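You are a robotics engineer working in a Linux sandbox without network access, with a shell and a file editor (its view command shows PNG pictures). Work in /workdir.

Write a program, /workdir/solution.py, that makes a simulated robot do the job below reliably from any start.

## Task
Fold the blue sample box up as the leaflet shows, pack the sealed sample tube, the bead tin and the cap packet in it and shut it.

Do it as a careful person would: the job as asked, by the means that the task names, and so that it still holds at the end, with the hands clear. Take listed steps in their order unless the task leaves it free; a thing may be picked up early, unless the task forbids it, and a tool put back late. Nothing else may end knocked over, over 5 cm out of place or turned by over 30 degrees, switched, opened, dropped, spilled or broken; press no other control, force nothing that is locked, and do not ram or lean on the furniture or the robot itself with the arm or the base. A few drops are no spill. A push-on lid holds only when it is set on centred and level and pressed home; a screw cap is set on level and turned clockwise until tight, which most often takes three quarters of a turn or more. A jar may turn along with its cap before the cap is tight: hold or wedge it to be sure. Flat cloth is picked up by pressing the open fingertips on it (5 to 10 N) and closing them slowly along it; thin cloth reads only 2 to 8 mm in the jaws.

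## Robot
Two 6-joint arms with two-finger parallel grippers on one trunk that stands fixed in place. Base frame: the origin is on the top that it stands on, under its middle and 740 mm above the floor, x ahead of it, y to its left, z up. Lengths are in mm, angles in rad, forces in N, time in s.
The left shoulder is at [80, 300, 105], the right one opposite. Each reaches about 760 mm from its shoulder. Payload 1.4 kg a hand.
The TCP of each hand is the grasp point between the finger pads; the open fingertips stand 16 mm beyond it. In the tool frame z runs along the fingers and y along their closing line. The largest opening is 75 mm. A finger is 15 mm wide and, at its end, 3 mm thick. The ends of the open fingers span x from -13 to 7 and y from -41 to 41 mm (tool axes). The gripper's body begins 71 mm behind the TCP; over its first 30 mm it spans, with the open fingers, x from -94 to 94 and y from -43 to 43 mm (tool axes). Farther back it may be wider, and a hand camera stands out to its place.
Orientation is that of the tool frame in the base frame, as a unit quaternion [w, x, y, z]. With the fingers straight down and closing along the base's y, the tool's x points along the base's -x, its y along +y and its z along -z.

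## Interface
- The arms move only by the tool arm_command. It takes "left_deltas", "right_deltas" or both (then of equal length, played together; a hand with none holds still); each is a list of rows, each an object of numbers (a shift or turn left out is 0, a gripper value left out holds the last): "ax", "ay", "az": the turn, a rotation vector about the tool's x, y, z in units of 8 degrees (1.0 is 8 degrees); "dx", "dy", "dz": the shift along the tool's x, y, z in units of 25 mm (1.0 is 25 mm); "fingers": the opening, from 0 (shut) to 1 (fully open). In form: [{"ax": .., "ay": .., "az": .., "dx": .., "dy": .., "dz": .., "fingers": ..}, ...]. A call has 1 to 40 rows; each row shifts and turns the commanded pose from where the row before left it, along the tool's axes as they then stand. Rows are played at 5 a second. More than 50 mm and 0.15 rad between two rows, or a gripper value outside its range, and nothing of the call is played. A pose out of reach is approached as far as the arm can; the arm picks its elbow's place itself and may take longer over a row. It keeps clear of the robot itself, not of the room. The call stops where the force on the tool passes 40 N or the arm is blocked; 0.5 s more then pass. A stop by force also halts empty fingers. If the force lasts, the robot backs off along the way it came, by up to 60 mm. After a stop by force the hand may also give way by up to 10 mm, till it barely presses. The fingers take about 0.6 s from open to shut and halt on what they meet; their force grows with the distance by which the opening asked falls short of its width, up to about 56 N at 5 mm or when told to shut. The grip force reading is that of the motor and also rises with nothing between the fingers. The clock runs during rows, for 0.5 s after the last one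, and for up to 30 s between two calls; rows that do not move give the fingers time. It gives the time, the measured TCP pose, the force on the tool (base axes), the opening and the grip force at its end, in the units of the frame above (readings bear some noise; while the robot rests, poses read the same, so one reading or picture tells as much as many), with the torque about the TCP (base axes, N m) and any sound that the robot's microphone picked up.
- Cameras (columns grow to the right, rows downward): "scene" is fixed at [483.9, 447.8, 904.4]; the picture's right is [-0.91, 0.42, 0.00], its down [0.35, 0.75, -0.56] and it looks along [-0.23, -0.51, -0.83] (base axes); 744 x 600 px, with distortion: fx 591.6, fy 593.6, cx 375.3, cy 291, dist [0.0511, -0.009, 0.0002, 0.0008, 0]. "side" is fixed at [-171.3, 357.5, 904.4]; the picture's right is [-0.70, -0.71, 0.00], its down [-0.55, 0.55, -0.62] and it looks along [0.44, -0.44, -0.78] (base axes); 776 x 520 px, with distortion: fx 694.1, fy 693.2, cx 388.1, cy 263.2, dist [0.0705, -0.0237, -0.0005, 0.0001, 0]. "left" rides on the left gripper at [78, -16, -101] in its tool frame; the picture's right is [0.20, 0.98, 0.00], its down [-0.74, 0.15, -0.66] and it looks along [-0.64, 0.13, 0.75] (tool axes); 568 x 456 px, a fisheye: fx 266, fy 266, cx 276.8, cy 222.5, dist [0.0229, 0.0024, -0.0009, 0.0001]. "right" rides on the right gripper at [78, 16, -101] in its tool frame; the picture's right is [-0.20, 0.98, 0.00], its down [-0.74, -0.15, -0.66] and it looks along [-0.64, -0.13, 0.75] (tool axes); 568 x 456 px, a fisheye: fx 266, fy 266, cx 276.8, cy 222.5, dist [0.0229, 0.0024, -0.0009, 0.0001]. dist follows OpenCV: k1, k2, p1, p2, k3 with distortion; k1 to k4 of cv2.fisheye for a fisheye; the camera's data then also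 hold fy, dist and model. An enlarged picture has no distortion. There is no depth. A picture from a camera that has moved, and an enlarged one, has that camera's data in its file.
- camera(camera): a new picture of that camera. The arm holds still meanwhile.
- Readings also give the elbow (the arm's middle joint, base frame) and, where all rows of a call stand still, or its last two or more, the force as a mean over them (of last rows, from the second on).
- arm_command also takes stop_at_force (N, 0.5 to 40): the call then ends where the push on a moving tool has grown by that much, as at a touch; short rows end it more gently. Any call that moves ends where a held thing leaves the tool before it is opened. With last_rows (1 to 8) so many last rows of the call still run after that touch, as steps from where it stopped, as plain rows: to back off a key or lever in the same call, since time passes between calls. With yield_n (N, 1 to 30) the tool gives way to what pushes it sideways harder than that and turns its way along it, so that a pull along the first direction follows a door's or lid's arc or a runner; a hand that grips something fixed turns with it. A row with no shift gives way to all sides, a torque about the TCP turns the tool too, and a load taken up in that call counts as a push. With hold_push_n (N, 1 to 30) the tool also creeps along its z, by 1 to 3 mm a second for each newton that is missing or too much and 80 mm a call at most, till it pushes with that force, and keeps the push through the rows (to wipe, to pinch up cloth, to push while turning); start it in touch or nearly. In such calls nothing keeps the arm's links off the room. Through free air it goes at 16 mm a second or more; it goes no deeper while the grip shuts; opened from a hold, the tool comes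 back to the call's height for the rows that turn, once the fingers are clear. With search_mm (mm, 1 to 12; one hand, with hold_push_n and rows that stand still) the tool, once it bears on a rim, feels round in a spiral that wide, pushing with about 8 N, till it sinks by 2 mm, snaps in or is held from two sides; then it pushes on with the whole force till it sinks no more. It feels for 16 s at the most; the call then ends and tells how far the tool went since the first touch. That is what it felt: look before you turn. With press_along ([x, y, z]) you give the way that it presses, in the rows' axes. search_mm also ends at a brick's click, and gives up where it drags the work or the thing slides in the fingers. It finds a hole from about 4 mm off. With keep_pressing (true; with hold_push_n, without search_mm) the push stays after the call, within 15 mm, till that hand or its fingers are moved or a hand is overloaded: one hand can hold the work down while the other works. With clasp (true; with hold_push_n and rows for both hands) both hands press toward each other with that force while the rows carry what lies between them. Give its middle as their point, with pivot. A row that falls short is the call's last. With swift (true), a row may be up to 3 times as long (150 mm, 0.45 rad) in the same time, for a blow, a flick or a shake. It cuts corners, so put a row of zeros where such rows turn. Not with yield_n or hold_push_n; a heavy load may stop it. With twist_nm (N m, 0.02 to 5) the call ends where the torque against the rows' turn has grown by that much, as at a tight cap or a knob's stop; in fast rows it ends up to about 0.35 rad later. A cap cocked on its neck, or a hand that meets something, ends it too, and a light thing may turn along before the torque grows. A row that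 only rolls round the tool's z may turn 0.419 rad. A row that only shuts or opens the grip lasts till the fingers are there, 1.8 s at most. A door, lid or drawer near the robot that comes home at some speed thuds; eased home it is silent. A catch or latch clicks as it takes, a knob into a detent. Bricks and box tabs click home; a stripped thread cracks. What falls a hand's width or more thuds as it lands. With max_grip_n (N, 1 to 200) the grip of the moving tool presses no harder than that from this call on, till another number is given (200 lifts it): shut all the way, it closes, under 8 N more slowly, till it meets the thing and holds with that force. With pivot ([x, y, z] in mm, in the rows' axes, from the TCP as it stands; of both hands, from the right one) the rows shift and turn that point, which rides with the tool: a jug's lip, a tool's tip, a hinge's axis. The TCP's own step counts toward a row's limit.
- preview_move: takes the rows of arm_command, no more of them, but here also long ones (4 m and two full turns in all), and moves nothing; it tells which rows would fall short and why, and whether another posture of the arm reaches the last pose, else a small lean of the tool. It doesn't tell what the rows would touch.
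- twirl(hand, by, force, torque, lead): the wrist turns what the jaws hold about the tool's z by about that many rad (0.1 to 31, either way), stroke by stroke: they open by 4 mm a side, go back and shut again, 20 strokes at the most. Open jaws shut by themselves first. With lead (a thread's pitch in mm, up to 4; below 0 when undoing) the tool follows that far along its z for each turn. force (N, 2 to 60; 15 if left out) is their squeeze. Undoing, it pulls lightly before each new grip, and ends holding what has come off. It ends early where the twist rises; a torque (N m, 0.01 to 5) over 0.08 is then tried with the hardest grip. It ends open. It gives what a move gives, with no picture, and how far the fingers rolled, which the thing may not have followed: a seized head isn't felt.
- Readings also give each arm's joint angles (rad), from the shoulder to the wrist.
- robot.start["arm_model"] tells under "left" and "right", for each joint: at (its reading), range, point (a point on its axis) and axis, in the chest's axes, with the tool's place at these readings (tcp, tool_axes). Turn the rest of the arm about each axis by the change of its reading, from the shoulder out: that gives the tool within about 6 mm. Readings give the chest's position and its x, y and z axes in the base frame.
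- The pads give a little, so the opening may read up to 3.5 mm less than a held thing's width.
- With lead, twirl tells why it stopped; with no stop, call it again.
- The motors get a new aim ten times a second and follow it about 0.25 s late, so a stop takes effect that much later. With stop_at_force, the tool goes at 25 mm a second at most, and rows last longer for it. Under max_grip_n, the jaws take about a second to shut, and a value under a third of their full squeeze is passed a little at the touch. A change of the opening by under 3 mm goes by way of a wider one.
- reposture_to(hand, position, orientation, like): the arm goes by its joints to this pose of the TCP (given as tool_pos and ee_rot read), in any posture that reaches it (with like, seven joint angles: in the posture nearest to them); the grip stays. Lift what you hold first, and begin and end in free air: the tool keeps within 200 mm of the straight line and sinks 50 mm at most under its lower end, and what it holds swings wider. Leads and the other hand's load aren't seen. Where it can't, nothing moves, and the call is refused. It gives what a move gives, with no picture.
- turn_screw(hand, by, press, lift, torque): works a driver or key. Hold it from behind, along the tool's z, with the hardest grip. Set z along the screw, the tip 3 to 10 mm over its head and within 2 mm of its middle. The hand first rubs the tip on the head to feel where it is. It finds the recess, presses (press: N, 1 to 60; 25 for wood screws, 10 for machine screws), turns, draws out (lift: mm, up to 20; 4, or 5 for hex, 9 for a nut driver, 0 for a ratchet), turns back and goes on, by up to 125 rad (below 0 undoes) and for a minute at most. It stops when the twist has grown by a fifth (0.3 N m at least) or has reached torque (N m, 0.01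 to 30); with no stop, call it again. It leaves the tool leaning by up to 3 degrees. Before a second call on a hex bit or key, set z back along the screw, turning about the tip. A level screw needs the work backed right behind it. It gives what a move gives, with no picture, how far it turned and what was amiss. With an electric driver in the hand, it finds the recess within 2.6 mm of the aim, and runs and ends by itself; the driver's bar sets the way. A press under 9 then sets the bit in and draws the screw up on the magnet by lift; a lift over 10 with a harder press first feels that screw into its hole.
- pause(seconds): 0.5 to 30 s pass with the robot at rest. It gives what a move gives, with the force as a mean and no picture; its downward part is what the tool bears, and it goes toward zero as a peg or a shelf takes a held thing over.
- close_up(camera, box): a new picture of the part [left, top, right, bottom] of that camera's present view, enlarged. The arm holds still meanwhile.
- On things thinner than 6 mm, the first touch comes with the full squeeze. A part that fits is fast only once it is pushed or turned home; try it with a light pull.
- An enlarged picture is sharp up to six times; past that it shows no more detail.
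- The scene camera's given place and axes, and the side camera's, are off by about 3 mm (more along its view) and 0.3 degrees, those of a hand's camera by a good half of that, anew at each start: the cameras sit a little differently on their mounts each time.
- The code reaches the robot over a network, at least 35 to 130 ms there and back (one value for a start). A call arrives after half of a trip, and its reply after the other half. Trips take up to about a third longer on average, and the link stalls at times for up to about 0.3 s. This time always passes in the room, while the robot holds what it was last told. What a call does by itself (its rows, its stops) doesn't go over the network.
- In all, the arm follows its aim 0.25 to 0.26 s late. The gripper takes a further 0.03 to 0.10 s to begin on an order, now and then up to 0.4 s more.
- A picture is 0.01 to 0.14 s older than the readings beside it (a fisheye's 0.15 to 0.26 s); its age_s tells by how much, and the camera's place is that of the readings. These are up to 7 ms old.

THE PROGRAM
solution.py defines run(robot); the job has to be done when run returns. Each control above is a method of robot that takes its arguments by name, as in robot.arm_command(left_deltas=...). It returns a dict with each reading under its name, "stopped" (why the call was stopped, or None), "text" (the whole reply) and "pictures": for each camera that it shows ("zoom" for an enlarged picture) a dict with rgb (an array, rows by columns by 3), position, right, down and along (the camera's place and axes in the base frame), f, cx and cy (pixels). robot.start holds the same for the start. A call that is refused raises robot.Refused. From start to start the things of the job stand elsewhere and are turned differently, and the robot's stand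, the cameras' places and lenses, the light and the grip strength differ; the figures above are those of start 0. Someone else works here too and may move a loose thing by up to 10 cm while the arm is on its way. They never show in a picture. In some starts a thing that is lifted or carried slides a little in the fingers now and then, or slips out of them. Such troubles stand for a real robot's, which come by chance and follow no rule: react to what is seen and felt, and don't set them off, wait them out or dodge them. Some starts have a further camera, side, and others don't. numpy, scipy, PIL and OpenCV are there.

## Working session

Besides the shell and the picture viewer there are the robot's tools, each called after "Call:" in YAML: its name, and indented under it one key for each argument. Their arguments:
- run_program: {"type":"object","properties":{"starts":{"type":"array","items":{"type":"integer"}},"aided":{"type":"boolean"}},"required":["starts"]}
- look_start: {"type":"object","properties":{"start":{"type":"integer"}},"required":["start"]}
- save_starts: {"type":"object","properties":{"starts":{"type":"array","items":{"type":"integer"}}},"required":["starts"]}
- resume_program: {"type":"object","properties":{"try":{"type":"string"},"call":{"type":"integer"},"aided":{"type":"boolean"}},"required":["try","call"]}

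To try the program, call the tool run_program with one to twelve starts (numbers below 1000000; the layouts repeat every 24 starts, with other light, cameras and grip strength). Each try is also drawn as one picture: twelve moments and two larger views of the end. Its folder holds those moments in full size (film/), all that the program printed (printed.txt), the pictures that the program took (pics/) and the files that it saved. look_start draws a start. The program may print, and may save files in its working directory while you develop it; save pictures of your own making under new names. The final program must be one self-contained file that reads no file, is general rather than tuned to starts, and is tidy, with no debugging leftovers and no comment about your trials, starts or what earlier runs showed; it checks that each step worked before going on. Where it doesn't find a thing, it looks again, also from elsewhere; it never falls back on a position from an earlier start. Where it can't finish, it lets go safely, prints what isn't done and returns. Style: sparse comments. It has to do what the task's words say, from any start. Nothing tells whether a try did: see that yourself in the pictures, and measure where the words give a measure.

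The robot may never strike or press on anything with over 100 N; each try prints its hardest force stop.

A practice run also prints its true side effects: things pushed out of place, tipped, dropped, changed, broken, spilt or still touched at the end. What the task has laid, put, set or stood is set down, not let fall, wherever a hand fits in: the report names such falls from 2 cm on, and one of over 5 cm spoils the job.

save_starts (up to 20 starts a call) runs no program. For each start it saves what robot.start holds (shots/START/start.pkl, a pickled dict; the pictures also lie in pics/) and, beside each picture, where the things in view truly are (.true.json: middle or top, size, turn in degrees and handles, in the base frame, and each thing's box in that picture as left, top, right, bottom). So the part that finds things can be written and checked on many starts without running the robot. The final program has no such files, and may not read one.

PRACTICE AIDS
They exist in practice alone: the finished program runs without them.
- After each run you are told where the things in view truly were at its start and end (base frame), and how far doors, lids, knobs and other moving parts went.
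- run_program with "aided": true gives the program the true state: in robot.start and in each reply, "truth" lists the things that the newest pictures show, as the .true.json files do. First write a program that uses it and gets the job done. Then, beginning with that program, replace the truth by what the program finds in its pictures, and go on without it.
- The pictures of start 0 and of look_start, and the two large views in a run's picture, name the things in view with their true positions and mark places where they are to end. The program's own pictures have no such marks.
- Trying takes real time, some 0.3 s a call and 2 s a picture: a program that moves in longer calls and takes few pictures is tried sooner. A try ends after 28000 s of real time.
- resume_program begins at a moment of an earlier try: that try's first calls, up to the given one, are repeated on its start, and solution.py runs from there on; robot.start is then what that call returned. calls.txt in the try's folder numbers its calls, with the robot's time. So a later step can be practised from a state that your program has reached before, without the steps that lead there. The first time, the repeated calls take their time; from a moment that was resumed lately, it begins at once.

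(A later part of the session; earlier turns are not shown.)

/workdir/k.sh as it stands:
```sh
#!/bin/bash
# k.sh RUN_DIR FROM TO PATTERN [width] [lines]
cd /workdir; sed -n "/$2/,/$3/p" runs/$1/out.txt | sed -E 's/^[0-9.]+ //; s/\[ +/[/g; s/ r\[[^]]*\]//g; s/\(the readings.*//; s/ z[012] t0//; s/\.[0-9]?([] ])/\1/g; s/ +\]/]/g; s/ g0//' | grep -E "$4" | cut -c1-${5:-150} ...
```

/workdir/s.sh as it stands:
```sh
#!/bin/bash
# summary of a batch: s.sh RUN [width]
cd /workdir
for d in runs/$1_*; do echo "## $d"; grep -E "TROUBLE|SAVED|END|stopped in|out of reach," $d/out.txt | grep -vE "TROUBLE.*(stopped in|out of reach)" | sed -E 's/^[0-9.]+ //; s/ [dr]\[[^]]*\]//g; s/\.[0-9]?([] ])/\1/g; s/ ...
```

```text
truly, parts that move: blue sample box left front ear turns from 90 (shut) to 0 (open) degrees: -0 at the start, -19.5 to 144.7 on the way, 89.6 at the end; blue sample box left side turns from 90 (shut) to 0 (open) degrees: 0 at the start, 0 to 143.1 on the way, 90.9 at the end; blue sample box wall top turns from 90 (shut) to 0 (open) degrees: -0 at the start, -0 to 98.6 on the way, 80.8 at the end; blue sample box front wall turns from 90 (shut) to 0 (open) degrees: -0 at the start, -0.3 to 94.1 on the way, 90.6 at the end; blue sample box inner wall turns from 90 (shut) to 0 (open) degrees: -0 at the start, -0 to 105.3 on the way, 98.1 at the end; blue sample box left back ear turns from 90 (shut) to 0 (open) degrees: 0 at the start, -19.5 to 157.9 on the way, 95.8 at the end; blue sample box back wall turns from 90 (shut) to 0 (open) degrees: -0 at the start, -1 to 90.6 on the way, 67.4 at the end; blue sample box right front ear turns from 90 (shut) to 0 (open) degrees: -0 at the start, -55.8 to 150.1 on the way, 90.1 at the end

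start 33: the program ran to its end; ended at 843 s after 431 calls; force stops 6, the hardest at 58 N; side effects: sample box front is still touched; sample box lid is still touched; picture: runs/075_start33/film.png
truly, at the start (base frame, mm): blue sample box middle [269.0, -196.0, 2.0], turned -176.0 degrees; sealed sample tube middle [282.0, 241.0, 21.0], turned -37.0 degrees; blue sample box inside top [269.0, -197.0, 3.0], turned -176.0 degrees; bead tin middle [191.0, 189.0, 18.0], turned -37.0 degrees; cap packet middle [258.0, 139.0, 18.0], turned -33.0 degrees; blue sample box left back ear middle [377.0, -279.0, 2.0], turned to 0.0 degrees (shut 90.0, open 0.0); blue sample box left lid wing middle [374.0, -368.0, 2.0], turned to 0.0 degrees (shut 90.0, open 0.0); blue sample box left side middle [372.0, -189.0, 2.0], turned to 0.0 degrees (shut 90.0, open 0.0); blue sample box back wall middle [275.0, -286.0, 2.0], turned to -0.0 degrees (shut 90.0, open 0.0); blue sample box lid middle [281.0, -372.0, 2.0], turned to 0.0 degrees (shut 90.0, open 0.0); sample board middle [251.0, 200.0, 7.0], turned -37.0 degrees; blue sample box lid flap middle [286.0, -452.0, 2.0], turned to 0.0 degrees (shut 90.0, open 0.0); blue sample box left front ear middle [365.0, -96.0, 2.0], turned to -0.0 degrees (shut 90.0, open 0.0); blue sample box right lid wing middle [188.0, -380.0, 2.0], turned to 0.0 degrees (shut 90.0, open 0.0); blue sample box right back ear middle [172.0, -292.0, 2.0], turned to 0.0 degrees (shut 90.0, open 0.0); blue sample box front wall middle [263.0, -105.0, 2.0], turned to -0.0 degrees (shut 90.0, open 0.0)
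truly, at the end (base frame, mm): blue sample box middle [302.0, -74.0, 2.0], turned 172.0 degrees; sealed sample tube middle [291.0, -102.0, 16.0], turned 173.0 degrees; blue sample box inside top [302.0, -76.0, 3.0], turned 172.0 degrees; bead tin middle [337.0, -55.0, 13.0], turned -44.0 degrees; cap packet middle [273.0, -48.0, 13.0], turned -97.0 degrees; blue sample box wall top middle [311.0, -10.0, 45.0], turned to 83.3 degrees (shut 90.0, open 0.0); blue sample box front wall middle [311.0, -6.0, 23.0], turned to 90.6 degrees (shut 90.0, open 0.0); blue sample box inner wall middle [310.0, -13.0, 24.0], turned to 95.6 degrees (shut 90.0, open 0.0); blue sample box lid middle [296.0, -121.0, 93.0], turned to 58.8 degrees (shut 90.0, open 0.0); blue sample box back wall middle [292.0, -151.0, 22.0], turned to 67.4 degrees (shut 90.0, open 0.0); blue sample box left back ear middle [351.0, -147.0, 23.0], turned to 88.4 degrees (shut 90.0, open 0.0); blue sample box right back ear middle [236.0, -132.0, 24.0], turned to 88.5 degrees (shut 90.0, open 0.0); blue sample box left lid wing middle [375.0, -117.0, 86.0], turned to 87.9 degrees (shut 90.0, open 0.0); blue sample box right lid wing middle [217.0, -97.0, 86.0], turned to 74.7 degrees (shut 90.0, open 0.0); blue sample box lid flap middle [303.0, -69.0, 136.0], turned to 82.1 degrees (shut 90.0, open 0.0); blue sample box right side middle [221.0, -63.0, 23.0], turned to 88.5 degrees (shut 90.0, open 0.0)
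truly, parts that move: blue sample box left back ear turns from 90 (shut) to 0 (open) degrees: 0 at the start, -27.6 to 158.1 on the way, 88.4 at the end; blue sample box left lid wing turns from 90 (shut) to 0 (open) degrees: 0 at the start, 0 to 153.2 on the way, 87.9 at the end; blue sample box left side turns from 90 (shut) to 0 (open) degrees: 0 at the start, 0 to 146 on the way, 89.1 at the end; blue sample box back wall turns from 90 (shut) to 0 (open) degrees: -0 at the start, -0.3 to 90.6 on the way, 67.4 at the end; blue sample box lid turns from 90 (shut) to 0 (open) degrees: 0 at the start, -0.2 to 90.7 on the way, 58.8 at the end; blue sample box lid flap turns from 90 (shut) to 0 (open) degrees: 0 at the start, 0 to 152.7 on the way, 82.1 at the end; blue sample box left front ear turns from 90 (shut) to 0 (open) degrees: -0 at the start, -27.7 to 147.7 on the way, 89.5 at the end; blue sample box right lid wing turns from 90 (shut) to 0 (open) degrees: 0 at the start, 0 to 143.3 on the way, 74.7 at the end

start 38: the program ran to its end; ended at 826 s after 421 calls; force stops 2, the hardest at 44 N; side effects: none; picture: runs/075_start38/film.png
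truly, at the start (base frame, mm): blue sample box middle [201.0, -184.0, 2.0], turned -2.0 degrees; sealed sample tube middle [368.0, 276.0, 21.0], turned -70.0 degrees; blue sample box inside top [201.0, -182.0, 3.0], turned -2.0 degrees; bead tin middle [263.0, 282.0, 18.0], turned -70.0 degrees; cap packet middle [292.0, 203.0, 18.0], turned -66.0 degrees; sample board middle [320.0, 258.0, 7.0], turned -70.0 degrees; blue sample box right front ear middle [300.0, -281.0, 2.0], turned to -0.0 degrees (shut 90.0, open 0.0); blue sample box right side middle [304.0, -188.0, 2.0], turned to 0.0 degrees (shut 90.0, open 0.0); blue sample box wall top middle [197.0, -299.0, 2.0], turned to -0.0 degrees (shut 90.0, open 0.0); blue sample box front wall middle [198.0, -274.0, 2.0], turned to -0.0 degrees (shut 90.0, open 0.0); blue sample box inner wall middle [196.0, -324.0, 2.0], turned to 0.0 degrees (shut 90.0, open 0.0); blue sample box right back ear middle [308.0, -98.0, 2.0], turned to 0.0 degrees (shut 90.0, open 0.0); blue sample box back wall middle [205.0, -93.0, 2.0], turned to -0.0 degrees (shut 90.0, open 0.0); green wiping cloth middle [292.0, -568.0, 19.0], its own corners [[317.0, -637.0, 1.0], [380.0, -557.0, 19.0], [342.0, -530.0, 19.0], [229.0, -650.0, 1.0]], 28% lying open; blue sample box lid flap middle [212.0, 73.0, 2.0], turned to 0.0 degrees (shut 90.0, open 0.0); blue sample box right lid wing middle [302.0, -9.0, 2.0], turned to 0.0 degrees (shut 90.0, open 0.0)
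truly, at the end (base frame, mm): blue sample box middle [300.0, -68.0, 2.0], turned -178.0 degrees; sealed sample tube middle [368.0, 276.0, 21.0], turned -70.0 degrees; blue sample box inside top [301.0, -70.0, 3.0], turned -178.0 degrees; bead tin middle [263.0, 282.0, 18.0], turned -70.0 degrees; cap packet middle [292.0, 203.0, 18.0], turned -66.0 degrees; blue sample box inner wall middle [298.0, 11.0, 52.0], turned to 81.7 degrees (shut 90.0, open 0.0); blue sample box wall top middle [297.0, 29.0, 39.0], turned to 19.1 degrees (shut 90.0, open 0.0); blue sample box back wall middle [304.0, -159.0, 2.0], turned to 0.1 degrees (shut 90.0, open 0.0); blue sample box front wall middle [298.0, 15.0, 19.0], turned to 51.9 degrees (shut 90.0, open 0.0); blue sample box right front ear middle [240.0, -1.0, 26.0], turned to 82.6 degrees (shut 90.0, open 0.0); blue sample box left back ear middle [363.0, -132.0, 26.0], turned to 89.8 degrees (shut 90.0, open 0.0); blue sample box right back ear middle [243.0, -137.0, 26.0], turned to 86.9 degrees (shut 90.0, open 0.0); blue sample box left front ear middle [355.0, 2.0, 26.0], turned to 84.9 degrees (shut 90.0, open 0.0); blue sample box right side middle [216.0, -71.0, 23.0], turned to 82.1 degrees (shut 90.0, open 0.0); blue sample box lid middle [306.0, -244.0, 2.0], turned to -0.2 degrees (shut 90.0, open 0.0); blue sample box left side middle [385.0, -65.0, 23.0], turned to 82.9 degrees (shut 90.0, open 0.0)
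truly, parts that move: blue sample box right front ear turns from 90 (shut) to 0 (open) degrees: -0 at the start, -23.3 to 144.8 on the way, 82.6 at the end; blue sample box right side turns from 90 (shut) to 0 (open) degrees: 0 at the start, 0 to 144.6 on the way, 82.1 at the end; blue sample box wall top turns from 90 (shut) to 0 (open) degrees: -0 at the start, -3.9 to 125.6 on the way, 19.1 at the end; blue sample box front wall turns from 90 (shut) to 0 (open) degrees: -0 at the start, -0.2 to 91 on the way, 51.9 at the end; blue sample box inner wall turns from 90 (shut) to 0 (open) degrees: 0 at the start, 0 to 136.3 on the way, 81.7 at the end; blue sample box right back ear turns from 90 (shut) to 0 (open) degrees: 0 at the start, -23.3 to 156.4 on the way, 86.9 at the end; blue sample box back wall turns from 90 (shut) to 0 (open) degrees: -0 at the start, -0.3 to 0.3 on the way, 0.1 at the end; blue sample box lid flap turns from 90 (shut) to 0 (open) degrees: 0 at the start, 0 to 0 on the way, 0 at the end

start 40: the program ran to its end; ended at 724 s after 388 calls; force stops 1, the hardest at 40 N; side effects: none; picture: runs/075_start40/film.png
truly, at the start (base frame, mm): blue sample box middle [168.0, -97.0, 2.0], turned -178.0 degrees; sealed sample tube middle [272.0, 406.0, 21.0], turned 23.0 degrees; blue sample box inside top [168.0, -98.0, 3.0], turned -178.0 degrees; bead tin middle [270.0, 301.0, 18.0], turned 23.0 degrees; cap packet middle [348.0, 334.0, 18.0], turned 27.0 degrees; sample board middle [292.0, 359.0, 7.0], turned 23.0 degrees; blue sample box left lid wing middle [268.0, -272.0, 2.0], turned to 0.0 degrees (shut 90.0, open 0.0); blue sample box left back ear middle [274.0, -183.0, 2.0], turned to 0.0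 degrees (shut 90.0, open 0.0); blue sample box lid middle [175.0, -273.0, 2.0], turned to 0.0 degrees (shut 90.0, open 0.0); blue sample box lid flap middle [178.0, -354.0, 2.0], turned to 0.0 degrees (shut 90.0, open 0.0); blue sample box left side middle [271.0, -92.0, 2.0], turned to 0.0 degrees (shut 90.0, open 0.0); blue sample box back wall middle [172.0, -187.0, 2.0], turned to -0.0 degrees (shut 90.0, open 0.0); green wiping cloth middle [242.0, -518.0, 19.0], its own corners [[267.0, -587.0, 1.0], [330.0, -507.0, 19.0], [292.0, -480.0, 19.0], [179.0, -600.0, 1.0]], 28% lying open; blue sample box right lid wing middle [82.0, -279.0, 2.0], turned to 0.0 degrees (shut 90.0, open 0.0); blue sample box left front ear middle [267.0, 0.0, 2.0], turned to -0.0 degrees (shut 90.0, open 0.0); blue sample box inner wall middle [162.0, 43.0, 2.0], turned to 0.0 degrees (shut 90.0, open 0.0)
truly, at the end (base frame, mm): blue sample box middle [317.0, -65.0, 2.0], turned -175.0 degrees; sealed sample tube middle [320.0, -91.0, 16.0], turned 6.0 degrees; blue sample box inside top [317.0, -67.0, 3.0], turned -175.0 degrees; bead tin middle [345.0, -41.0, 13.0], turned -3.0 degrees; cap packet middle [284.0, -45.0, 13.0], turned -85.0 degrees; sample board middle [292.0, 360.0, 7.0], turned 23.0 degrees; green wiping cloth middle [242.0, -518.0, 19.0], its own corners [[267.0, -587.0, 1.0], [330.0, -507.0, 19.0], [292.0, -480.0, 19.0], [179.0, -600.0, 1.0]], 28% lying open; blue sample box right back ear middle [266.0, -136.0, 23.0], turned to 89.7 degrees (shut 90.0, open 0.0); blue sample box back wall middle [323.0, -135.0, 23.0], turned to 87.2 degrees (shut 90.0, open 0.0); yellow wiping cloth middle [8.0, -514.0, 16.0], its own corners [[98.0, -496.0, 12.0], [63.0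, -422.0, 1.0], [-35.0, -432.0, 2.0], [-19.0, -614.0, 1.0]], 36% lying open; short black tube middle [111.0, 680.0, 63.0], turned 90.0 degrees; blue sample box left back ear middle [380.0, -126.0, 23.0], turned to 89.7 degrees (shut 90.0, open 0.0); blue sample box lid middle [318.0, -72.0, 43.0], turned to 94.4 degrees (shut 90.0, open 0.0); short silver tube middle [53.0, 680.0, 63.0], turned 90.0 degrees; blue sample box right lid wing middle [241.0, -77.0, 27.0], turned to 90.2 degrees (shut 90.0, open 0.0); blue sample box right side middle [236.0, -73.0, 23.0], turned to 89.4 degrees (shut 90.0, open 0.0)
truly, parts that move: blue sample box left lid wing turns from 90 (shut) to 0 (open) degrees: 0 at the start, 0 to 153.7 on the way, 89.8 at the end; blue sample box left back ear turns from 90 (shut) to 0 (open) degrees: 0 at the start, -25.2 to 158.5 on the way, 89.7 at the end; blue sample box lid turns from 90 (shut) to 0 (open) degrees: 0 at the start, -0.2 to 94.4 on the way, 94.4 at the end; blue sample box lid flap turns from 90 (shut) to 0 (open) degrees: 0 at the start, 0 to 105 on the way, 85.2 at the end; blue sample box left side turns from 90 (shut) to 0 (open) degrees: 0 at the start, 0 to 145.3 on the way, 89.4 at the end; blue sample box back wall turns from 90 (shut) to 0 (open) degrees: -0 at the start, -0.4 to 90.6 on the way, 87.2 at the end; blue sample box right lid wing turns from 90 (shut) to 0 (open) degrees: 0 at the start, 0 to 158.3 on the way, 90.2 at the end; blue sample box left front ear turns from 90 (shut) to 0 (open) degrees: -0 at the start, -25.2 to 145.3 on the way, 89.5 at the end

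start 44: the program ran to its end; ended at 838 s after 409 calls; force stops 6, the hardest at 48 N; side effects: sample box is still touched; picture: runs/075_start44/film.png
truly, at the start (base frame, mm): blue sample box middle [228.0, -243.0, 2.0], turned -142.0 degrees; sealed sample tube middle [283.0, 31.0, 21.0], turned -111.0 degrees; blue sample box inside top [229.0, -244.0, 3.0], turned -142.0 degrees; bead tin middle [209.0, 104.0, 18.0], turned -111.0 degrees; cap packet middle [179.0, 26.0, 18.0], turned -107.0 degrees; blue sample box left lid wing middle [412.0, -326.0, 2.0], turned to 0.0 degrees (shut 90.0, open 0.0); blue sample box left back ear middle [365.0, -250.0, 2.0], turned to 0.0 degrees (shut 90.0, open 0.0); blue sample box lid middle [337.0, -382.0, 2.0], turned to 0.0 degrees (shut 90.0, open 0.0); blue sample box back wall middle [284.0, -314.0, 2.0], turned to -0.0 degrees (shut 90.0, open 0.0); blue sample box lid flap middle [387.0, -445.0, 2.0], turned to 0.0 degrees (shut 90.0, open 0.0); blue sample box left side middle [309.0, -179.0, 2.0], turned to 0.0 degrees (shut 90.0, open 0.0); blue sample box right lid wing middle [266.0, -441.0, 2.0], turned to 0.0 degrees (shut 90.0, open 0.0); blue sample box right back ear middle [203.0, -377.0, 2.0], turned to 0.0 degrees (shut 90.0, open 0.0); blue sample box left front ear middle [252.0, -106.0, 2.0], turned to -0.0 degrees (shut 90.0, open 0.0); blue sample box right side middle [147.0, -307.0, 2.0], turned to 0.0 degrees (shut 90.0, open 0.0); blue sample box front wall middle [172.0, -172.0, 2.0], turned to -0.0 degrees (shut 90.0, open 0.0)
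truly, at the end (base frame, mm): blue sample box middle [250.0, -206.0, 2.0], turned 165.0 degrees; sealed sample tube middle [278.0, 40.0, 21.0], turned -111.0 degrees; blue sample box inside top [250.0, -207.0, 3.0], turned 165.0 degrees; bead tin middle [204.0, 114.0, 18.0], turned -111.0 degrees; cap packet middle [174.0, 36.0, 18.0], turned -107.0 degrees; blue sample box inner wall middle [271.0, -129.0, 52.0], turned to 79.1 degrees (shut 90.0, open 0.0); blue sample box back wall middle [226.0, -293.0, 2.0], turned to 0.2 degrees (shut 90.0, open 0.0); blue sample box wall top middle [276.0, -112.0, 39.0], turned to 20.7 degrees (shut 90.0, open 0.0); blue sample box right back ear middle [175.0, -252.0, 26.0], turned to 93.8 degrees (shut 90.0, open 0.0); blue sample box front wall middle [272.0, -126.0, 19.0], turned to 51.4 degrees (shut 90.0, open 0.0); blue sample box right front ear middle [213.0, -125.0, 26.0], turned to 85.4 degrees (shut 90.0, open 0.0); blue sample box left back ear middle [291.0, -285.0, 26.0], turned to 90.9 degrees (shut 90.0, open 0.0); blue sample box left front ear middle [325.0, -154.0, 27.0], turned to 80.8 degrees (shut 90.0, open 0.0); blue sample box right side middle [169.0, -184.0, 23.0], turned to 82.9 degrees (shut 90.0, open 0.0); blue sample box left side middle [332.0, -228.0, 23.0], turned to 81.4 degrees (shut 90.0, open 0.0); blue sample box lid middle [204.0, -376.0, 2.0], turned to -0.2 degrees (shut 90.0, open 0.0)
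truly, parts that move: blue sample box left lid wing turns from 90 (shut) to 0 (open) degrees: 0 at the start, 0 to 0.3 on the way, 0.2 at the end; blue sample box left back ear turns from 90 (shut) to 0 (open) degrees: 0 at the start, -20 to 160 on the way, 90.9 at the end; blue sample box lid turns from 90 (shut) to 0 (open) degrees: 0 at the start, -0.2 to 0.9 on the way, -0.2 at the end; blue sample box back wall turns from 90 (shut) to 0 (open) degrees: -0 at the start, -0.5 to 5.9 on the way, 0.2 at the end; blue sample box lid flap turns from 90 (shut) to 0 (open) degrees: 0 at the start, 0 to 0 on the way, -0 at the end; blue sample box left side turns from 90 (shut) to 0 (open) degrees: 0 at the start, 0 to 143.3 on the way, 81.4 at the end; blue sample box right lid wing turns from 90 (shut) to 0 (open) degrees: 0 at the start, 0 to 0.3 on the way, 0.2 at the end; blue sample box right back ear turns from 90 (shut) to 0 (open) degrees: 0 at the start, -23.5 to 165.1 on the way, 93.8 at the end

start 26: the program ran to its end; ended at 752 s after 406 calls; force stops 5, the hardest at 40 N; side effects: none; picture: runs/075_start26/film.png
truly, at the start (base frame, mm): blue sample box middle [295.0, -228.0, 2.0], turned 81.0 degrees; sealed sample tube middle [338.0, 226.0, 21.0], turned -49.0 degrees; blue sample box inside top [294.0, -227.0, 3.0], turned 81.0 degrees; bead tin middle [239.0, 196.0, 18.0], turned -49.0 degrees; cap packet middle [295.0, 132.0, 18.0], turned -45.0 degrees; blue sample box left front ear middle [371.0, -344.0, 2.0], turned to -0.0 degrees (shut 90.0, open 0.0); blue sample box wall top middle [410.0, -245.0, 2.0], turned to -0.0 degrees (shut 90.0, open 0.0); blue sample box front wall middle [385.0, -242.0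, 2.0], turned to -0.0 degrees (shut 90.0, open 0.0); blue sample box inner wall middle [434.0, -249.0, 2.0], turned to 0.0 degrees (shut 90.0, open 0.0); blue sample box left side middle [280.0, -330.0, 2.0], turned to 0.0 degrees (shut 90.0, open 0.0); sample board middle [301.0, 194.0, 7.0], turned -49.0 degrees; blue sample box right front ear middle [403.0, -140.0, 2.0], turned to -0.0 degrees (shut 90.0, open 0.0); blue sample box right side middle [311.0, -126.0, 2.0], turned to 0.0 degrees (shut 90.0, open 0.0); blue sample box left back ear middle [191.0, -316.0, 2.0], turned to 0.0 degrees (shut 90.0, open 0.0); blue sample box back wall middle [206.0, -214.0, 2.0], turned to -0.0 degrees (shut 90.0, open 0.0); blue sample box right back ear middle [222.0, -112.0, 2.0], turned to 0.0 degrees (shut 90.0, open 0.0)
truly, at the end (base frame, mm): blue sample box middle [309.0, -104.0, 2.0], turned 178.0 degrees; sealed sample tube middle [301.0, -135.0, 16.0], turned 178.0 degrees; blue sample box inside top [309.0, -106.0, 3.0], turned 178.0 degrees; bead tin middle [340.0, -80.0, 13.0], turned -172.0 degrees; cap packet middle [276.0, -83.0, 13.0], turned -93.0 degrees; short black tube middle [161.0, 530.0, 63.0], turned 90.0 degrees; short silver tube middle [103.0, 530.0, 63.0], turned 90.0 degrees; sample board middle [301.0, 194.0, 7.0], turned -49.0 degrees; green wiping cloth middle [292.0, -668.0, 19.0], its own corners [[317.0, -737.0, 1.0], [380.0, -657.0, 19.0], [342.0, -630.0, 19.0], [229.0, -750.0, 1.0]], 28% lying open; blue sample box back wall middle [306.0, -174.0, 23.0], turned to 88.4 degrees (shut 90.0, open 0.0); short black tube middle [45.0, 530.0, 63.0], turned 90.0 degrees; blue sample box left back ear middle [363.0, -171.0, 23.0],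 turned to 91.2 degrees (shut 90.0, open 0.0); blue sample box right back ear middle [249.0, -167.0, 23.0], turned to 91.2 degrees (shut 90.0, open 0.0); blue sample box lid middle [308.0, -110.0, 42.0], turned to 94.1 degrees (shut 90.0, open 0.0); short black tube middle [-13.0, 530.0, 63.0], turned 90.0 degrees; filler tool head middle [39.0, 650.0, 249.0], slid to 0.0 (shut 0.0, open 40.0)
truly, parts that move: blue sample box left front ear turns from 90 (shut) to 0 (open) degrees: -0 at the start, -18.6 to 151.4 on the way, 89.5 at the end; blue sample box wall top turns from 90 (shut) to 0 (open) degrees: -0 at the start, -0 to 129.6 on the way, 85.1 at the end; blue sample box front wall turns from 90 (shut) to 0 (open) degrees: -0 at the start, -0.2 to 95.2 on the way, 89.3 at the end; blue sample box inner wall turns from 90 (shut) to 0 (open) degrees: 0 at the start, 0 to 99.8 on the way, 94 at the end; blue sample box left side turns from 90 (shut) to 0 (open) degrees: 0 at the start, 0 to 144.9 on the way, 89.5 at the end; blue sample box right front ear turns from 90 (shut) to 0 (open) degrees: -0 at the start, -20.2 to 147.7 on the way, 89.5 at the end; blue sample box right side turns from 90 (shut) to 0 (open) degrees: 0 at the start, 0 to 143.3 on the way, 89.5 at the end; blue sample box left back ear turns from 90 (shut) to 0 (open) degrees: 0 at the start, -19 to 160.2 on the way, 91.2 at the end

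start 39: the program ran to its end; ended at 938 s after 488 calls; force stops 10, the hardest at 42 N; side effects: none; picture: runs/075_start39/film.png
truly, at the start (base frame, mm): blue sample box middle [297.0, -230.0, 2.0], turned -141.0 degrees; sealed sample tube middle [279.0, 116.0, 21.0], turned -93.0 degrees; blue sample box inside top [298.0, -232.0, 3.0], turned -141.0 degrees; bead tin middle [186.0, 164.0, 18.0], turned -93.0 degrees; cap packet middle [181.0, 80.0, 18.0], turned -89.0 degrees; blue sample box back wall middle [354.0, -301.0, 2.0], turned to -0.0 degrees (shut 90.0, open 0.0); blue sample box lid middle [408.0, -367.0, 2.0], turned to -0.0 degrees (shut 90.0, open 0.0); blue sample box left back ear middle [433.0, -235.0, 2.0], turned to 0.0 degrees (shut 90.0, open 0.0); blue sample box left lid wing middle [482.0, -310.0, 2.0], turned to 0.0 degrees (shut 90.0, open 0.0); blue sample box left side middle [376.0, -165.0, 2.0], turned to 0.0 degrees (shut 90.0, open 0.0); blue sample box right back ear middle [274.0, -365.0, 2.0], turned to 0.0 degrees (shut 90.0, open 0.0); blue sample box right lid wing middle [338.0, -428.0, 2.0], turned to 0.0 degrees (shut 90.0, open 0.0); blue sample box lid flap middle [459.0, -429.0, 2.0], turned to 0.0 degrees (shut 90.0, open 0.0); blue sample box right side middle [217.0, -296.0, 2.0], turned to 0.0 degrees (shut 90.0, open 0.0); blue sample box front wall middle [239.0, -160.0, 2.0], turned to -0.0 degrees (shut 90.0, open 0.0); blue sample box left front ear middle [317.0, -93.0, 2.0], turned to -0.0 degrees (shut 90.0, open 0.0)
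truly, at the end (base frame, mm): blue sample box middle [337.0, -148.0, 2.0], turned 166.0 degrees; sealed sample tube middle [323.0, -172.0, 16.0], turned 165.0 degrees; blue sample box inside top [337.0, -150.0, 3.0], turned 166.0 degrees; bead tin middle [373.0, -137.0, 13.0], turned -137.0 degrees; cap packet middle [311.0, -115.0, 13.0], turned -103.0 degrees; short black tube middle [161.0, 530.0, 63.0], turned 90.0 degrees; short silver tube middle [103.0, 530.0, 63.0], turned 90.0 degrees; blue sample box back wall middle [321.0, -216.0, 23.0], turned to 87.7 degrees (shut 90.0, open 0.0); blue sample box left back ear middle [377.0, -226.0, 23.0], turned to 90.3 degrees (shut 90.0, open 0.0); blue sample box right back ear middle [266.0, -199.0, 23.0], turned to 89.4 degrees (shut 90.0, open 0.0); green wiping cloth middle [292.0, -668.0, 19.0], its own corners [[317.0, -737.0, 1.0], [380.0, -657.0, 19.0], [342.0, -630.0, 19.0], [229.0, -750.0, 1.0]], 28% lying open; short black tube middle [45.0, 530.0, 63.0], turned 90.0 degrees; blue sample box lid middle [336.0, -155.0, 42.0], turned to 94.4 degrees (shut 90.0, open 0.0); blue sample box left lid wing middle [411.0, -171.0, 26.0], turned to 89.0 degrees (shut 90.0, open 0.0); blue sample box left side middle [417.0, -168.0, 23.0], turned to 89.5 degrees (shut 90.0, open 0.0); blue sample box right lid wing middle [261.0, -134.0, 26.0], turned to 87.5 degrees (shut 90.0, open 0.0)
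truly, parts that move: blue sample box back wall turns from 90 (shut) to 0 (open) degrees: -0 at the start, -0.5 to 90.6 on the way, 87.7 at the end; blue sample box lid turns from 90 (shut) to 0 (open) degrees: -0 at the start, -0.2 to 94.4 on the way, 94.4 at the end; blue sample box left back ear turns from 90 (shut) to 0 (open) degrees: 0 at the start, -24 to 151.8 on the way, 90.3 at the end; blue sample box left lid wing turns from 90 (shut) to 0 (open) degrees: 0 at the start, 0 to 156 on the way, 89 at the end; blue sample box left side turns from 90 (shut) to 0 (open) degrees: 0 at the start, 0 to 144.7 on the way, 89.5 at the end; blue sample box right back ear turns from 90 (shut) to 0 (open) degrees: 0 at the start, -18.4 to 155.2 on the way, 89.4 at the end; blue sample box right lid wing turns from 90 (shut) to 0 (open) degrees: 0 at the start, 0 to 149 on the way, 87.5 at the end; blue sample box lid flap turns from 90 (shut) to 0 (open) degrees: 0 at the start, 0 to 102.6 on the way, 85.3 at the end

start 47: the program ran to its end; ended at 935 s after 491 calls; force stops 7, the hardest at 40 N; side effects: none; picture: runs/075_start47/film.png
truly, at the start (base frame, mm): blue sample box middle [210.0, -111.0, 2.0], turned 76.0 degrees; sealed sample tube middle [236.0, 174.0, 21.0], turned 98.0 degrees; blue sample box inside top [208.0, -111.0, 3.0], turned 76.0 degrees; bead tin middle [335.0, 146.0, 18.0], turned 98.0 degrees; cap packet middle [323.0, 229.0, 18.0], turned 102.0 degrees; blue sample box left front ear middle [276.0, -233.0, 2.0], turned to -0.0 degrees (shut 90.0, open 0.0); sample board middle [285.0, 181.0, 7.0], turned 98.0 degrees; blue sample box inner wall middle [346.0, -144.0, 2.0], turned to 0.0 degrees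 (shut 90.0, open 0.0); blue sample box wall top middle [323.0, -138.0, 2.0], turned to -0.0 degrees (shut 90.0, open 0.0); blue sample box front wall middle [298.0, -133.0, 2.0], turned to -0.0 degrees (shut 90.0, open 0.0); blue sample box left side middle [186.0, -211.0, 2.0], turned to 0.0 degrees (shut 90.0, open 0.0); blue sample box right front ear middle [325.0, -33.0, 2.0], turned to -0.0 degrees (shut 90.0, open 0.0); green wiping cloth middle [292.0, -568.0, 19.0], its own corners [[317.0, -637.0, 1.0], [380.0, -557.0, 19.0], [342.0, -530.0, 19.0], [229.0, -650.0, 1.0]], 28% lying open; blue sample box left back ear middle [98.0, -190.0, 2.0], turned to 0.0 degrees (shut 90.0, open 0.0); blue sample box right side middle [234.0, -11.0, 2.0], turned to 0.0 degrees (shut 90.0, open 0.0); blue sample box back wall middle [122.0, -90.0, 2.0], turned to -0.0 degrees (shut 90.0, open 0.0)
truly, at the end (base frame, mm): blue sample box middle [321.0, -137.0, 2.0], turned 178.0 degrees; sealed sample tube middle [317.0, -176.0, 16.0], turned -2.0 degrees; blue sample box inside top [321.0, -139.0, 3.0], turned 178.0 degrees; cap packet middle [290.0, -114.0, 13.0], turned 87.0 degrees; green wiping cloth middle [292.0, -568.0, 19.0], its own corners [[317.0, -637.0, 1.0], [380.0, -557.0, 19.0], [342.0, -530.0, 19.0], [229.0, -650.0, 1.0]], 28% lying open; blue sample box back wall middle [319.0, -207.0, 23.0], turned to 87.4 degrees (shut 90.0, open 0.0); blue sample box right back ear middle [262.0, -201.0, 23.0], turned to 89.4 degrees (shut 90.0, open 0.0); blue sample box left back ear middle [376.0, -205.0, 23.0], turned to 89.5 degrees (shut 90.0, open 0.0); short black tube middle [161.0, 630.0, 63.0], turned 90.0 degrees; sample board middle [285.0, 181.0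, 7.0], turned 98.0 degrees; blue sample box lid middle [321.0, -144.0, 43.0], turned to 94.3 degrees (shut 90.0, open 0.0); short silver tube middle [103.0, 630.0, 63.0], turned 90.0 degrees; yellow wiping cloth middle [58.0, -564.0, 16.0], its own corners [[148.0, -546.0, 12.0], [113.0, -472.0, 1.0], [15.0, -482.0, 2.0], [31.0, -664.0, 1.0]], 36% lying open; blue sample box right lid wing middle [243.0, -139.0, 26.0], turned to 87.5 degrees (shut 90.0, open 0.0); blue sample box left lid wing middle [399.0, -144.0, 26.0], turned to 87.4 degrees (shut 90.0, open 0.0); blue sample box right side middle [239.0, -135.0, 23.0], turned to 89.6 degrees (shut 90.0, open 0.0)
truly, parts that move: blue sample box left front ear turns from 90 (shut) to 0 (open) degrees: -0 at the start, -17.1 to 148.4 on the way, 89.5 at the end; blue sample box inner wall turns from 90 (shut) to 0 (open) degrees: 0 at the start, -0.2 to 98.4 on the way, 94.7 at the end; blue sample box wall top turns from 90 (shut) to 0 (open) degrees: -0 at the start, -0.1 to 127.5 on the way, 84.3 at the end; blue sample box front wall turns from 90 (shut) to 0 (open) degrees: -0 at the start, -0.2 to 93.7 on the way, 89.3 at the end; blue sample box left side turns from 90 (shut) to 0 (open) degrees: 0 at the start, 0 to 144.3 on the way, 89.4 at the end; blue sample box right front ear turns from 90 (shut) to 0 (open) degrees: -0 at the start, -16.6 to 144.5 on the way, 89.5 at the end; blue sample box left back ear turns from 90 (shut) to 0 (open) degrees: 0 at the start, -17.5 to 157 on the way, 89.5 at the end; blue sample box right side turns from 90 (shut) to 0 (open) degrees: 0 at the start, 0 to 142 on the way, 89.6 at the end
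```

```bash
cd /workdir && ./s.sh 075
```

```text
## runs/075_start26
survey:23 raise_sides:89 turn_ears:144 curl_front:171 roll_front:186 
#193 stroke:1503 |r [82 189 2] o71  STOP row 2 40N
#200 stroke:1503 |r [85 187 1] o63 g2  STOP row 4 40N
#216 stroke:1505 |r [87 186 -1] o56 g3  STOP row 1 40N
#238 stroke:1505 |r [84 188 -0] o59  STOP row 2 40N
raise_wings:282 
#287 stroke:1503 |r [3 243 2] o69  STOP row 2 40N
raise_flap:319 raise_back:340 pack:385 shut:403 
END back=88 hind-=91 hind+=91 lid=94 wing-=88 wing+=88 
## runs/075_start27
survey:23 
TROUBLE raise_sides the box has been moved
raise_sides:151 turn_ears:200 
#219 curl_front:1594 |r [-9 -150 23] o45  STOP row 3 40N
curl_front:243 roll_front:260 
#329 stroke:1503 |l [-79 191 0] o69  STOP row 2 40N
TROUBLE raise_wings the panel wing- does not stay up
raise_wings:364 raise_flap:404 raise_back:427 
#461 transfer:1754 |r [-182 -269 49] o74   REACH row 2: the arm would meet the robot's body; short by 3 mm and 0 rad)"]
#473 transfer:1754 |r [-188 -268 56] o74   REACH row 2: the arm would meet the robot's body; short by 10 mm and 0.035 rad)"]
#474 withdraw:1323 |r [-188 -268 57 ] o74   REACH row 3: the arm would meet the robot's body; short by 14 mm and 0 rad)"]
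#486 transfer:1754 |r [-190 -266 60] o74   REACH row 1: the arm would meet the robot's body; short by 6 mm and 0 rad)"]
#498 transfer:1754 |r [-189 -267 59] o74   REACH row 1: the arm would meet the robot's body; short by 4 mm and 0 rad)"]
## runs/075_start28
survey:23 
#26 drag:1408 |l [-14 180 4] o74  STOP row 6 40N
raise_sides:136 turn_ears:191 curl_front:225 
#233 roll_front:1619 |r [-8 -96 25] o74  STOP row 4 40N
roll_front:253 
#268 stroke:1505 |l [85 187 1] o62 g2 wing+=15  STOP row 4 40N
raise_wings:336 raise_flap:377 raise_back:394 
#445 transfer:1754 |r [-181 -319 43] o74   REACH row 3: the arm would meet the robot's body; short by 16 mm and 0 rad)"]
#457 transfer:1754 |r [-181 -318 41] o74   REACH row 3: the arm would meet the robot's body; short by 13 mm and 0 rad)"]
#469 transfer:1754 |r [-183 -315 40] o74   REACH row 3: the arm would meet the robot's body; short by 11 mm and 0 rad)"]
#470 withdraw:1323 |r [-183 -315 40] o74   REACH row 3: the arm would meet the robot's body; short by 16 mm and 0 rad)"]
#482 transfer:1754 |r [-181 -317 41] o74   REACH row 3: the arm would meet the robot's body; short by 11 mm and 0 rad)"]
## runs/075_start32
survey:23 raise_sides:94 turn_ears:156 curl_front:189 roll_front:215 raise_wings:284 raise_flap:313 raise_back:334 pack:380 
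TROUBLE shut the box is not to be seen
TROUBLE shut the box is not to be seen
TROUBLE shut the box is not to be seen
#469 shut:1823 |r [7 53 60] o57 |l [0 -80 35] F[1 -5 0] o0 g45 tube [9 15 16] -2 t8 tin [-28 -37  13] -2 t0 packet [38 -40  13] 89
## runs/075_start33
survey:23 
#37 stroke:1505 |r [-93 -0 19 ] o47 side-=25  STOP row 20 40N
raise_sides:97 turn_ears:152 curl_front:179 roll_front:191 
#216 stroke:1503 |r [81 182 -1] o69 g4  STOP row 3 40N
raise_wings:262 raise_flap:290 raise_back:311 pack:357 
#381 shut:1823 |r [8 59 60] o57 |l [3 -80 36] F[2 -8 3] o0 g40 tube [15 27 16] -1 t31 tin [-27 -31  13] 142 t0 packet [38 -30  13]
#399 shut:1823 |r [5 61 58 ] o58 |l [3 -78 37] F[-1 -4 1] o0 g39 tube [14 26 16] -1 t23 tin [-27 -29  13] 142 t0 packet [38 -27  1
#415 shut:1823 |r [5 60 58 ] o58 |l [0 -78 36] F[0 -8 2] o0 g39 tube [14 25 16] -1 t17 tin [-28 -28  13] 141 t0 packet [36 -28  13
#431 shut:1823 |r [7 60 59] o57 |l [3 -77 38] F[0 -9 2] o0 g39 tube [13 25 16] -1 t8 tin [-28 -27  13] 142 t0 packet [37 -27  13] 
## runs/075_start38
survey:23 raise_sides:128 turn_ears:183 curl_front:210 
TROUBLE roll_front the tabs do not click into their slots
#318 hold_down:1533 |r [5 24 6] o30  STOP row 5 44N
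#351 hold_down:1533 |r [4 27 6] o30  STOP row 5 42N
TROUBLE roll_front the tabs do not click into their slots
## runs/075_start39
survey:23 
#28 stroke:1503 |r [95 -0 3] o67  STOP row 3 42N
#35 stroke:1503 |r [95 -0 4] o69  STOP row 4 42N
raise_sides:103 
#142 turn_ears:1548 |l [-7 -135 82] o36   REACH row 25: the arm would meet the other arm; short by 12 mm and 0.035 rad)']
#143 withdraw:1323 |l [-6 -137 85 ] o36   REACH row 3: the arm would meet the other arm; short by 11 mm and 0 rad)']
#144 withdraw:1323 |l [-6 -137 85 ] o36   REACH row 3: the arm would meet the other arm; short by 16 mm and 0 rad)']
#145 withdraw:1323 |l [-6 -137 85] o36   REACH row 3: the arm would meet the other arm; short by 16 mm and 0 rad)']
#146 park:1222 |l [-6 -137 85] o36   REACH row 1: the arm would meet the other arm; short by 15 mm and 0 rad)']
turn_ears:176 curl_front:203 roll_front:225 
#272 stroke:1503 |r [84 185 1 ] o69 g2  STOP row 2 40N
#295 stroke:1503 |r [81 187 0] o63 g2  STOP row 4 40N
#302 stroke:1503 |r [79 185 1 ] o69  STOP row 2 40N
#309 stroke:1503 |r [81 186 0] o63 g2  STOP row 4 40N
#316 stroke:1503 |r [82 184 0] o64 g2  STOP row 4 40N
#323 stroke:1503 |r [80 188 1] o66 g2  STOP row 4 40N
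TROUBLE raise_wings the panel wing+ does not stay up
#340 stroke:1503 |r [81 186 -0] o65 g2  STOP row 3 40N
#347 stroke:1503 |r [81 185 -0] o69 g1  STOP row 3 40N
raise_wings:366 raise_flap:402 raise_back:423 pack:469 shut:485 
END back=88 hind-=90 hind+=89 lid=94 wing-=89 side-=90 wing+=88 
## runs/075_start40
survey:23 raise_sides:97 turn_ears:153 curl_front:181 roll_front:196 raise_wings:275 
#280 stroke:1503 |r [0 244 -0] o66 g1  STOP row 3 40N
raise_flap:310 raise_back:325 pack:369 shut:385 
END hind+=90 back=87 hind-=90 lid=94 wing+=90 side+=89 
## runs/075_start44
survey:23 
#75 stroke:1503 |r [94 -18 2] o68 g5  STOP row 4 40N
#90 stroke:1503 |r [93 -18 -0] o68  STOP row 4 40N
#97 stroke:1503 |r [94 -20 2] o71  STOP row 2 40N
raise_sides:124 turn_ears:187 curl_front:227 
#248 roll_front:1626 |l [8 -54 25] o33 g30 rim=-6   REACH row 1: the arm can't take that pose from this posture; short by 0 mm and
#249 withdraw:1323 |l [15 -61 38] o39 g44 z9 t6 inner=91 front=67 rim=7 fore+=86 back=6 fore-=85 side+=83 side-=82  STOP row 6 46N
TROUBLE roll_front the tabs do not click into their slots
#356 hold_down:1533 |r [4 28 9] o30  STOP row 5 48N
#409 hold_down:1533 |r [4 23 9] o30  STOP row 5 48N
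## runs/075_start47
survey:23 
#92 stroke:1516 |r [-56 0 11] o32 side-=96  STOP row 16 40N
raise_sides:103 turn_ears:158 curl_front:198 roll_front:210 
#216 stroke:1503 |r [-83 184 1] o57 g3  STOP row 4 40N
#288 stroke:1503 |r [78 184 -0] o64 g3 wing+=35  STOP row 4 40N
#295 stroke:1503 |r [81 186 0] o67 g1  STOP row 4 40N
#302 stroke:1503 |r [81 186 0] o69 g2  STOP row 3 40N
raise_wings:322 raise_flap:355 
#370 raise_back:1657 |r [-1 138 39] o0 g1 lid=32  STOP row 22 40N
#388 raise_back:1657 |r [-0 136 41] o0 lid=36 back=17  STOP row 22 40N
raise_back:419 pack:472 shut:488 
END back=87 hind+=89 hind-=90 lid=94 wing+=88 wing-=87 
01:34:56
```

```bash
cd /workdir; for s in 38 44; do ./k.sh 075_start$s "SAVED turn_ears" "TROUBLE" "SAVED|roll_front:16(1[7-9]|2)|scan (front|side)|station \[\(|heard" 175 17; echo; done; ./k.sh 075_start26 "SAVED curl" "SAVED roll" "SAVED|roll_front:16(1[7-9]|2)|station" 175 12
```

```text
SAVED turn_ears call 183 box 303 -79 -180 fore-=85 hind-=90 fore+=83 hind+=90 
station [('front', 1, 0)] 0.1s [300 -72 180] margin 0.57 crowd 2
   scan front 0..60 -> 21 true 16 rim 0..94 -> 67 true 71
SAVED curl_front call 210 box 304 -78 -179 hind-=90 hind+=89 inner=5 rim=71 front=16 side-=83 fore-=85 side+=83 fore+=83 
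station [('front', 1, 0)] 0.1s [300 -72 180] margin 0.26 crowd 2
#217 roll_front:1618 |l [7 -108 25] d[-1 -1 0] F[1 -1 1] o75  
#218 roll_front:1619 |l [7 -38 56] d[-1 0 2] F[1 -5 2] o75 rim=63 front=89 fore+=101 fore-=98  
#219 roll_front:1621 |l [7 -54 11] d[-1 9 6] F[-3 4 8] o32 g56 box 304 -78 -179 inner=130 front=87 rim=2 fore+=89 fore-=89 side-=87 side+=87  
#220 roll_front:1625 |l [7 -57 11] d[-1 8 3] F[1 5 4] o31 g54 inner=131  
#221 roll_front:1625 |l [7 -57 11] d[-1 8 3] F[1 5 4] o31 g51 inner=133 rim=-1 side-=89 side+=89  
#222 roll_front:1625 |l [7 -57 11] d[-1 7 3] F[1 4 4] o31 g50  
#223 roll_front:1625 |l [7 -57 11] d[-1 7 3] F[1 4 5] o31 g50 inner=134  
#224 roll_front:1626 |l [9 -66 63] d[0 -0 0] F[0 0 -1] o60 box 304 -78 -179 inner=80 rim=22 front=48 fore+=83 fore-=85 side-=83 side+=83  
   scan front 5..89 -> 44 true 48 inner 0..96 -> 33 true 80
station [('front', 1, 0)] 0.1s [300  -72 180] margin 0.26 crowd 2
#236 roll_front:1618 |l [9 -100 37] d[0 -0 1] F[0 0 1] o75 rim=27 front=46  
#237 roll_front:1619 |l [8 -37 58] d[-0 1 4] F[1 -5 1] o75 rim=30 front=91 fore+=94 fore-=94  

SAVED turn_ears call 187 box 300 -217 -180 fore-=81 hind+=94 fore+=86 hind-=91 side-=81 
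station [('front', 1, 0)] 28.7s [322 -248 -195] margin 0.13 crowd 22
   scan front 0..60 -> 36 true 35 rim 0..94 -> 58 true 57
SAVED curl_front call 227 box 321 -247 165 hind+=94 hind-=91 rim=57 fore+=86 side+=83 side-=82 front=35 fore-=81 
station [('front', 1, -15)] 28.7s [322 -182 -195] margin 0.15 crowd 28
#241 roll_front:1618 |l [13 -103 31] d[4 1 1] F[0 0 0] o74  
#242 roll_front:1619 |l [11 -37 56] d[2 1 1] F[2 -7 3] o74 g1 box 321 -181 165 rim=52 front=92 fore+=100 fore-=100 side-=80  
#243 roll_front:1621 |l [9 -52 23] d[0 11 16] F[1 -1 25] o35 g52 inner=129 rim=-8 front=89 fore+=89 fore-=102 side-=92 side+=85  
#244 roll_front:1625 |l [8 -55 23] d[-0 10 13] F[3 1 20] o35 g50  
#245 roll_front:1625 |l [8 -55 22] d[-0 10 13] F[3 1 19] o34 g48 inner=131 fore-=101  
#246 roll_front:1625 |l [8 -55 22] d[-0 9 13] F[2 1 18] o34 g46  
#247 roll_front:1625 |l [8 -56 22] d[-0 9 12] F[2 3 20] o33 g55 inner=134 fore-=99  
#248 roll_front:1626 |l [8 -54 25] d[0 0 0] F[-1 1 2] o33 g30 rim=-6  ["left hand out of reach, approached as far as the arm can: row 1 (row 1: the arm can't take that pose fr

SAVED curl_front call 171 box 328 -120 179 hind+=94 hind-=92 inner=7 rim=73 fore-=86 front=15 side+=82 side-=83 fore+=84 
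station [('front', 1, -15)] 0.1s [328 -121  178] margin 0.36 crowd 0
#179 roll_front:1618 |l [8 -107 26] d[-0 0 1] F[1 -3 7] o74  
#180 roll_front:1619 |l [7 -39 57] d[-1 0 3] F[1 -6 2] o75 g1 rim=63 front=91 fore+=104 fore-=100  
#182 roll_front:1621 |r [3 24 -0] d[4 -1 -3] F[3 3 32] o29 box 328 -119 179 inner=40 rim=98 front=88 fore+=90 fore-=90 side+=90 side-=90  
#183 roll_front:1621 |l [10 -62 11] d[1 1 4] F[1 -3 11] o14 g24 inner=100 front=90 rim=71 side-=88 side+=88  
#183 roll_front:1621 |l [10 -62 11] d[1 1 4] F[1 -3 11] o14 g24  
#184 roll_front:1625 |l [10 -66 9] d[1 -0 0] F[0 1 1] o8 g24 inner=97 rim=84  ['heard: click, click']
#185 roll_front:1626 |l [9 -65 61] d[0 0 0] F[-1 0 0] o59 inner=95  
SAVED roll_front call 186 box 328 -119 179 rim=84 inner=95 front=89 fore+=90 hind+=94 hind-=92 fore-=90 side+=89 side-=89 
```

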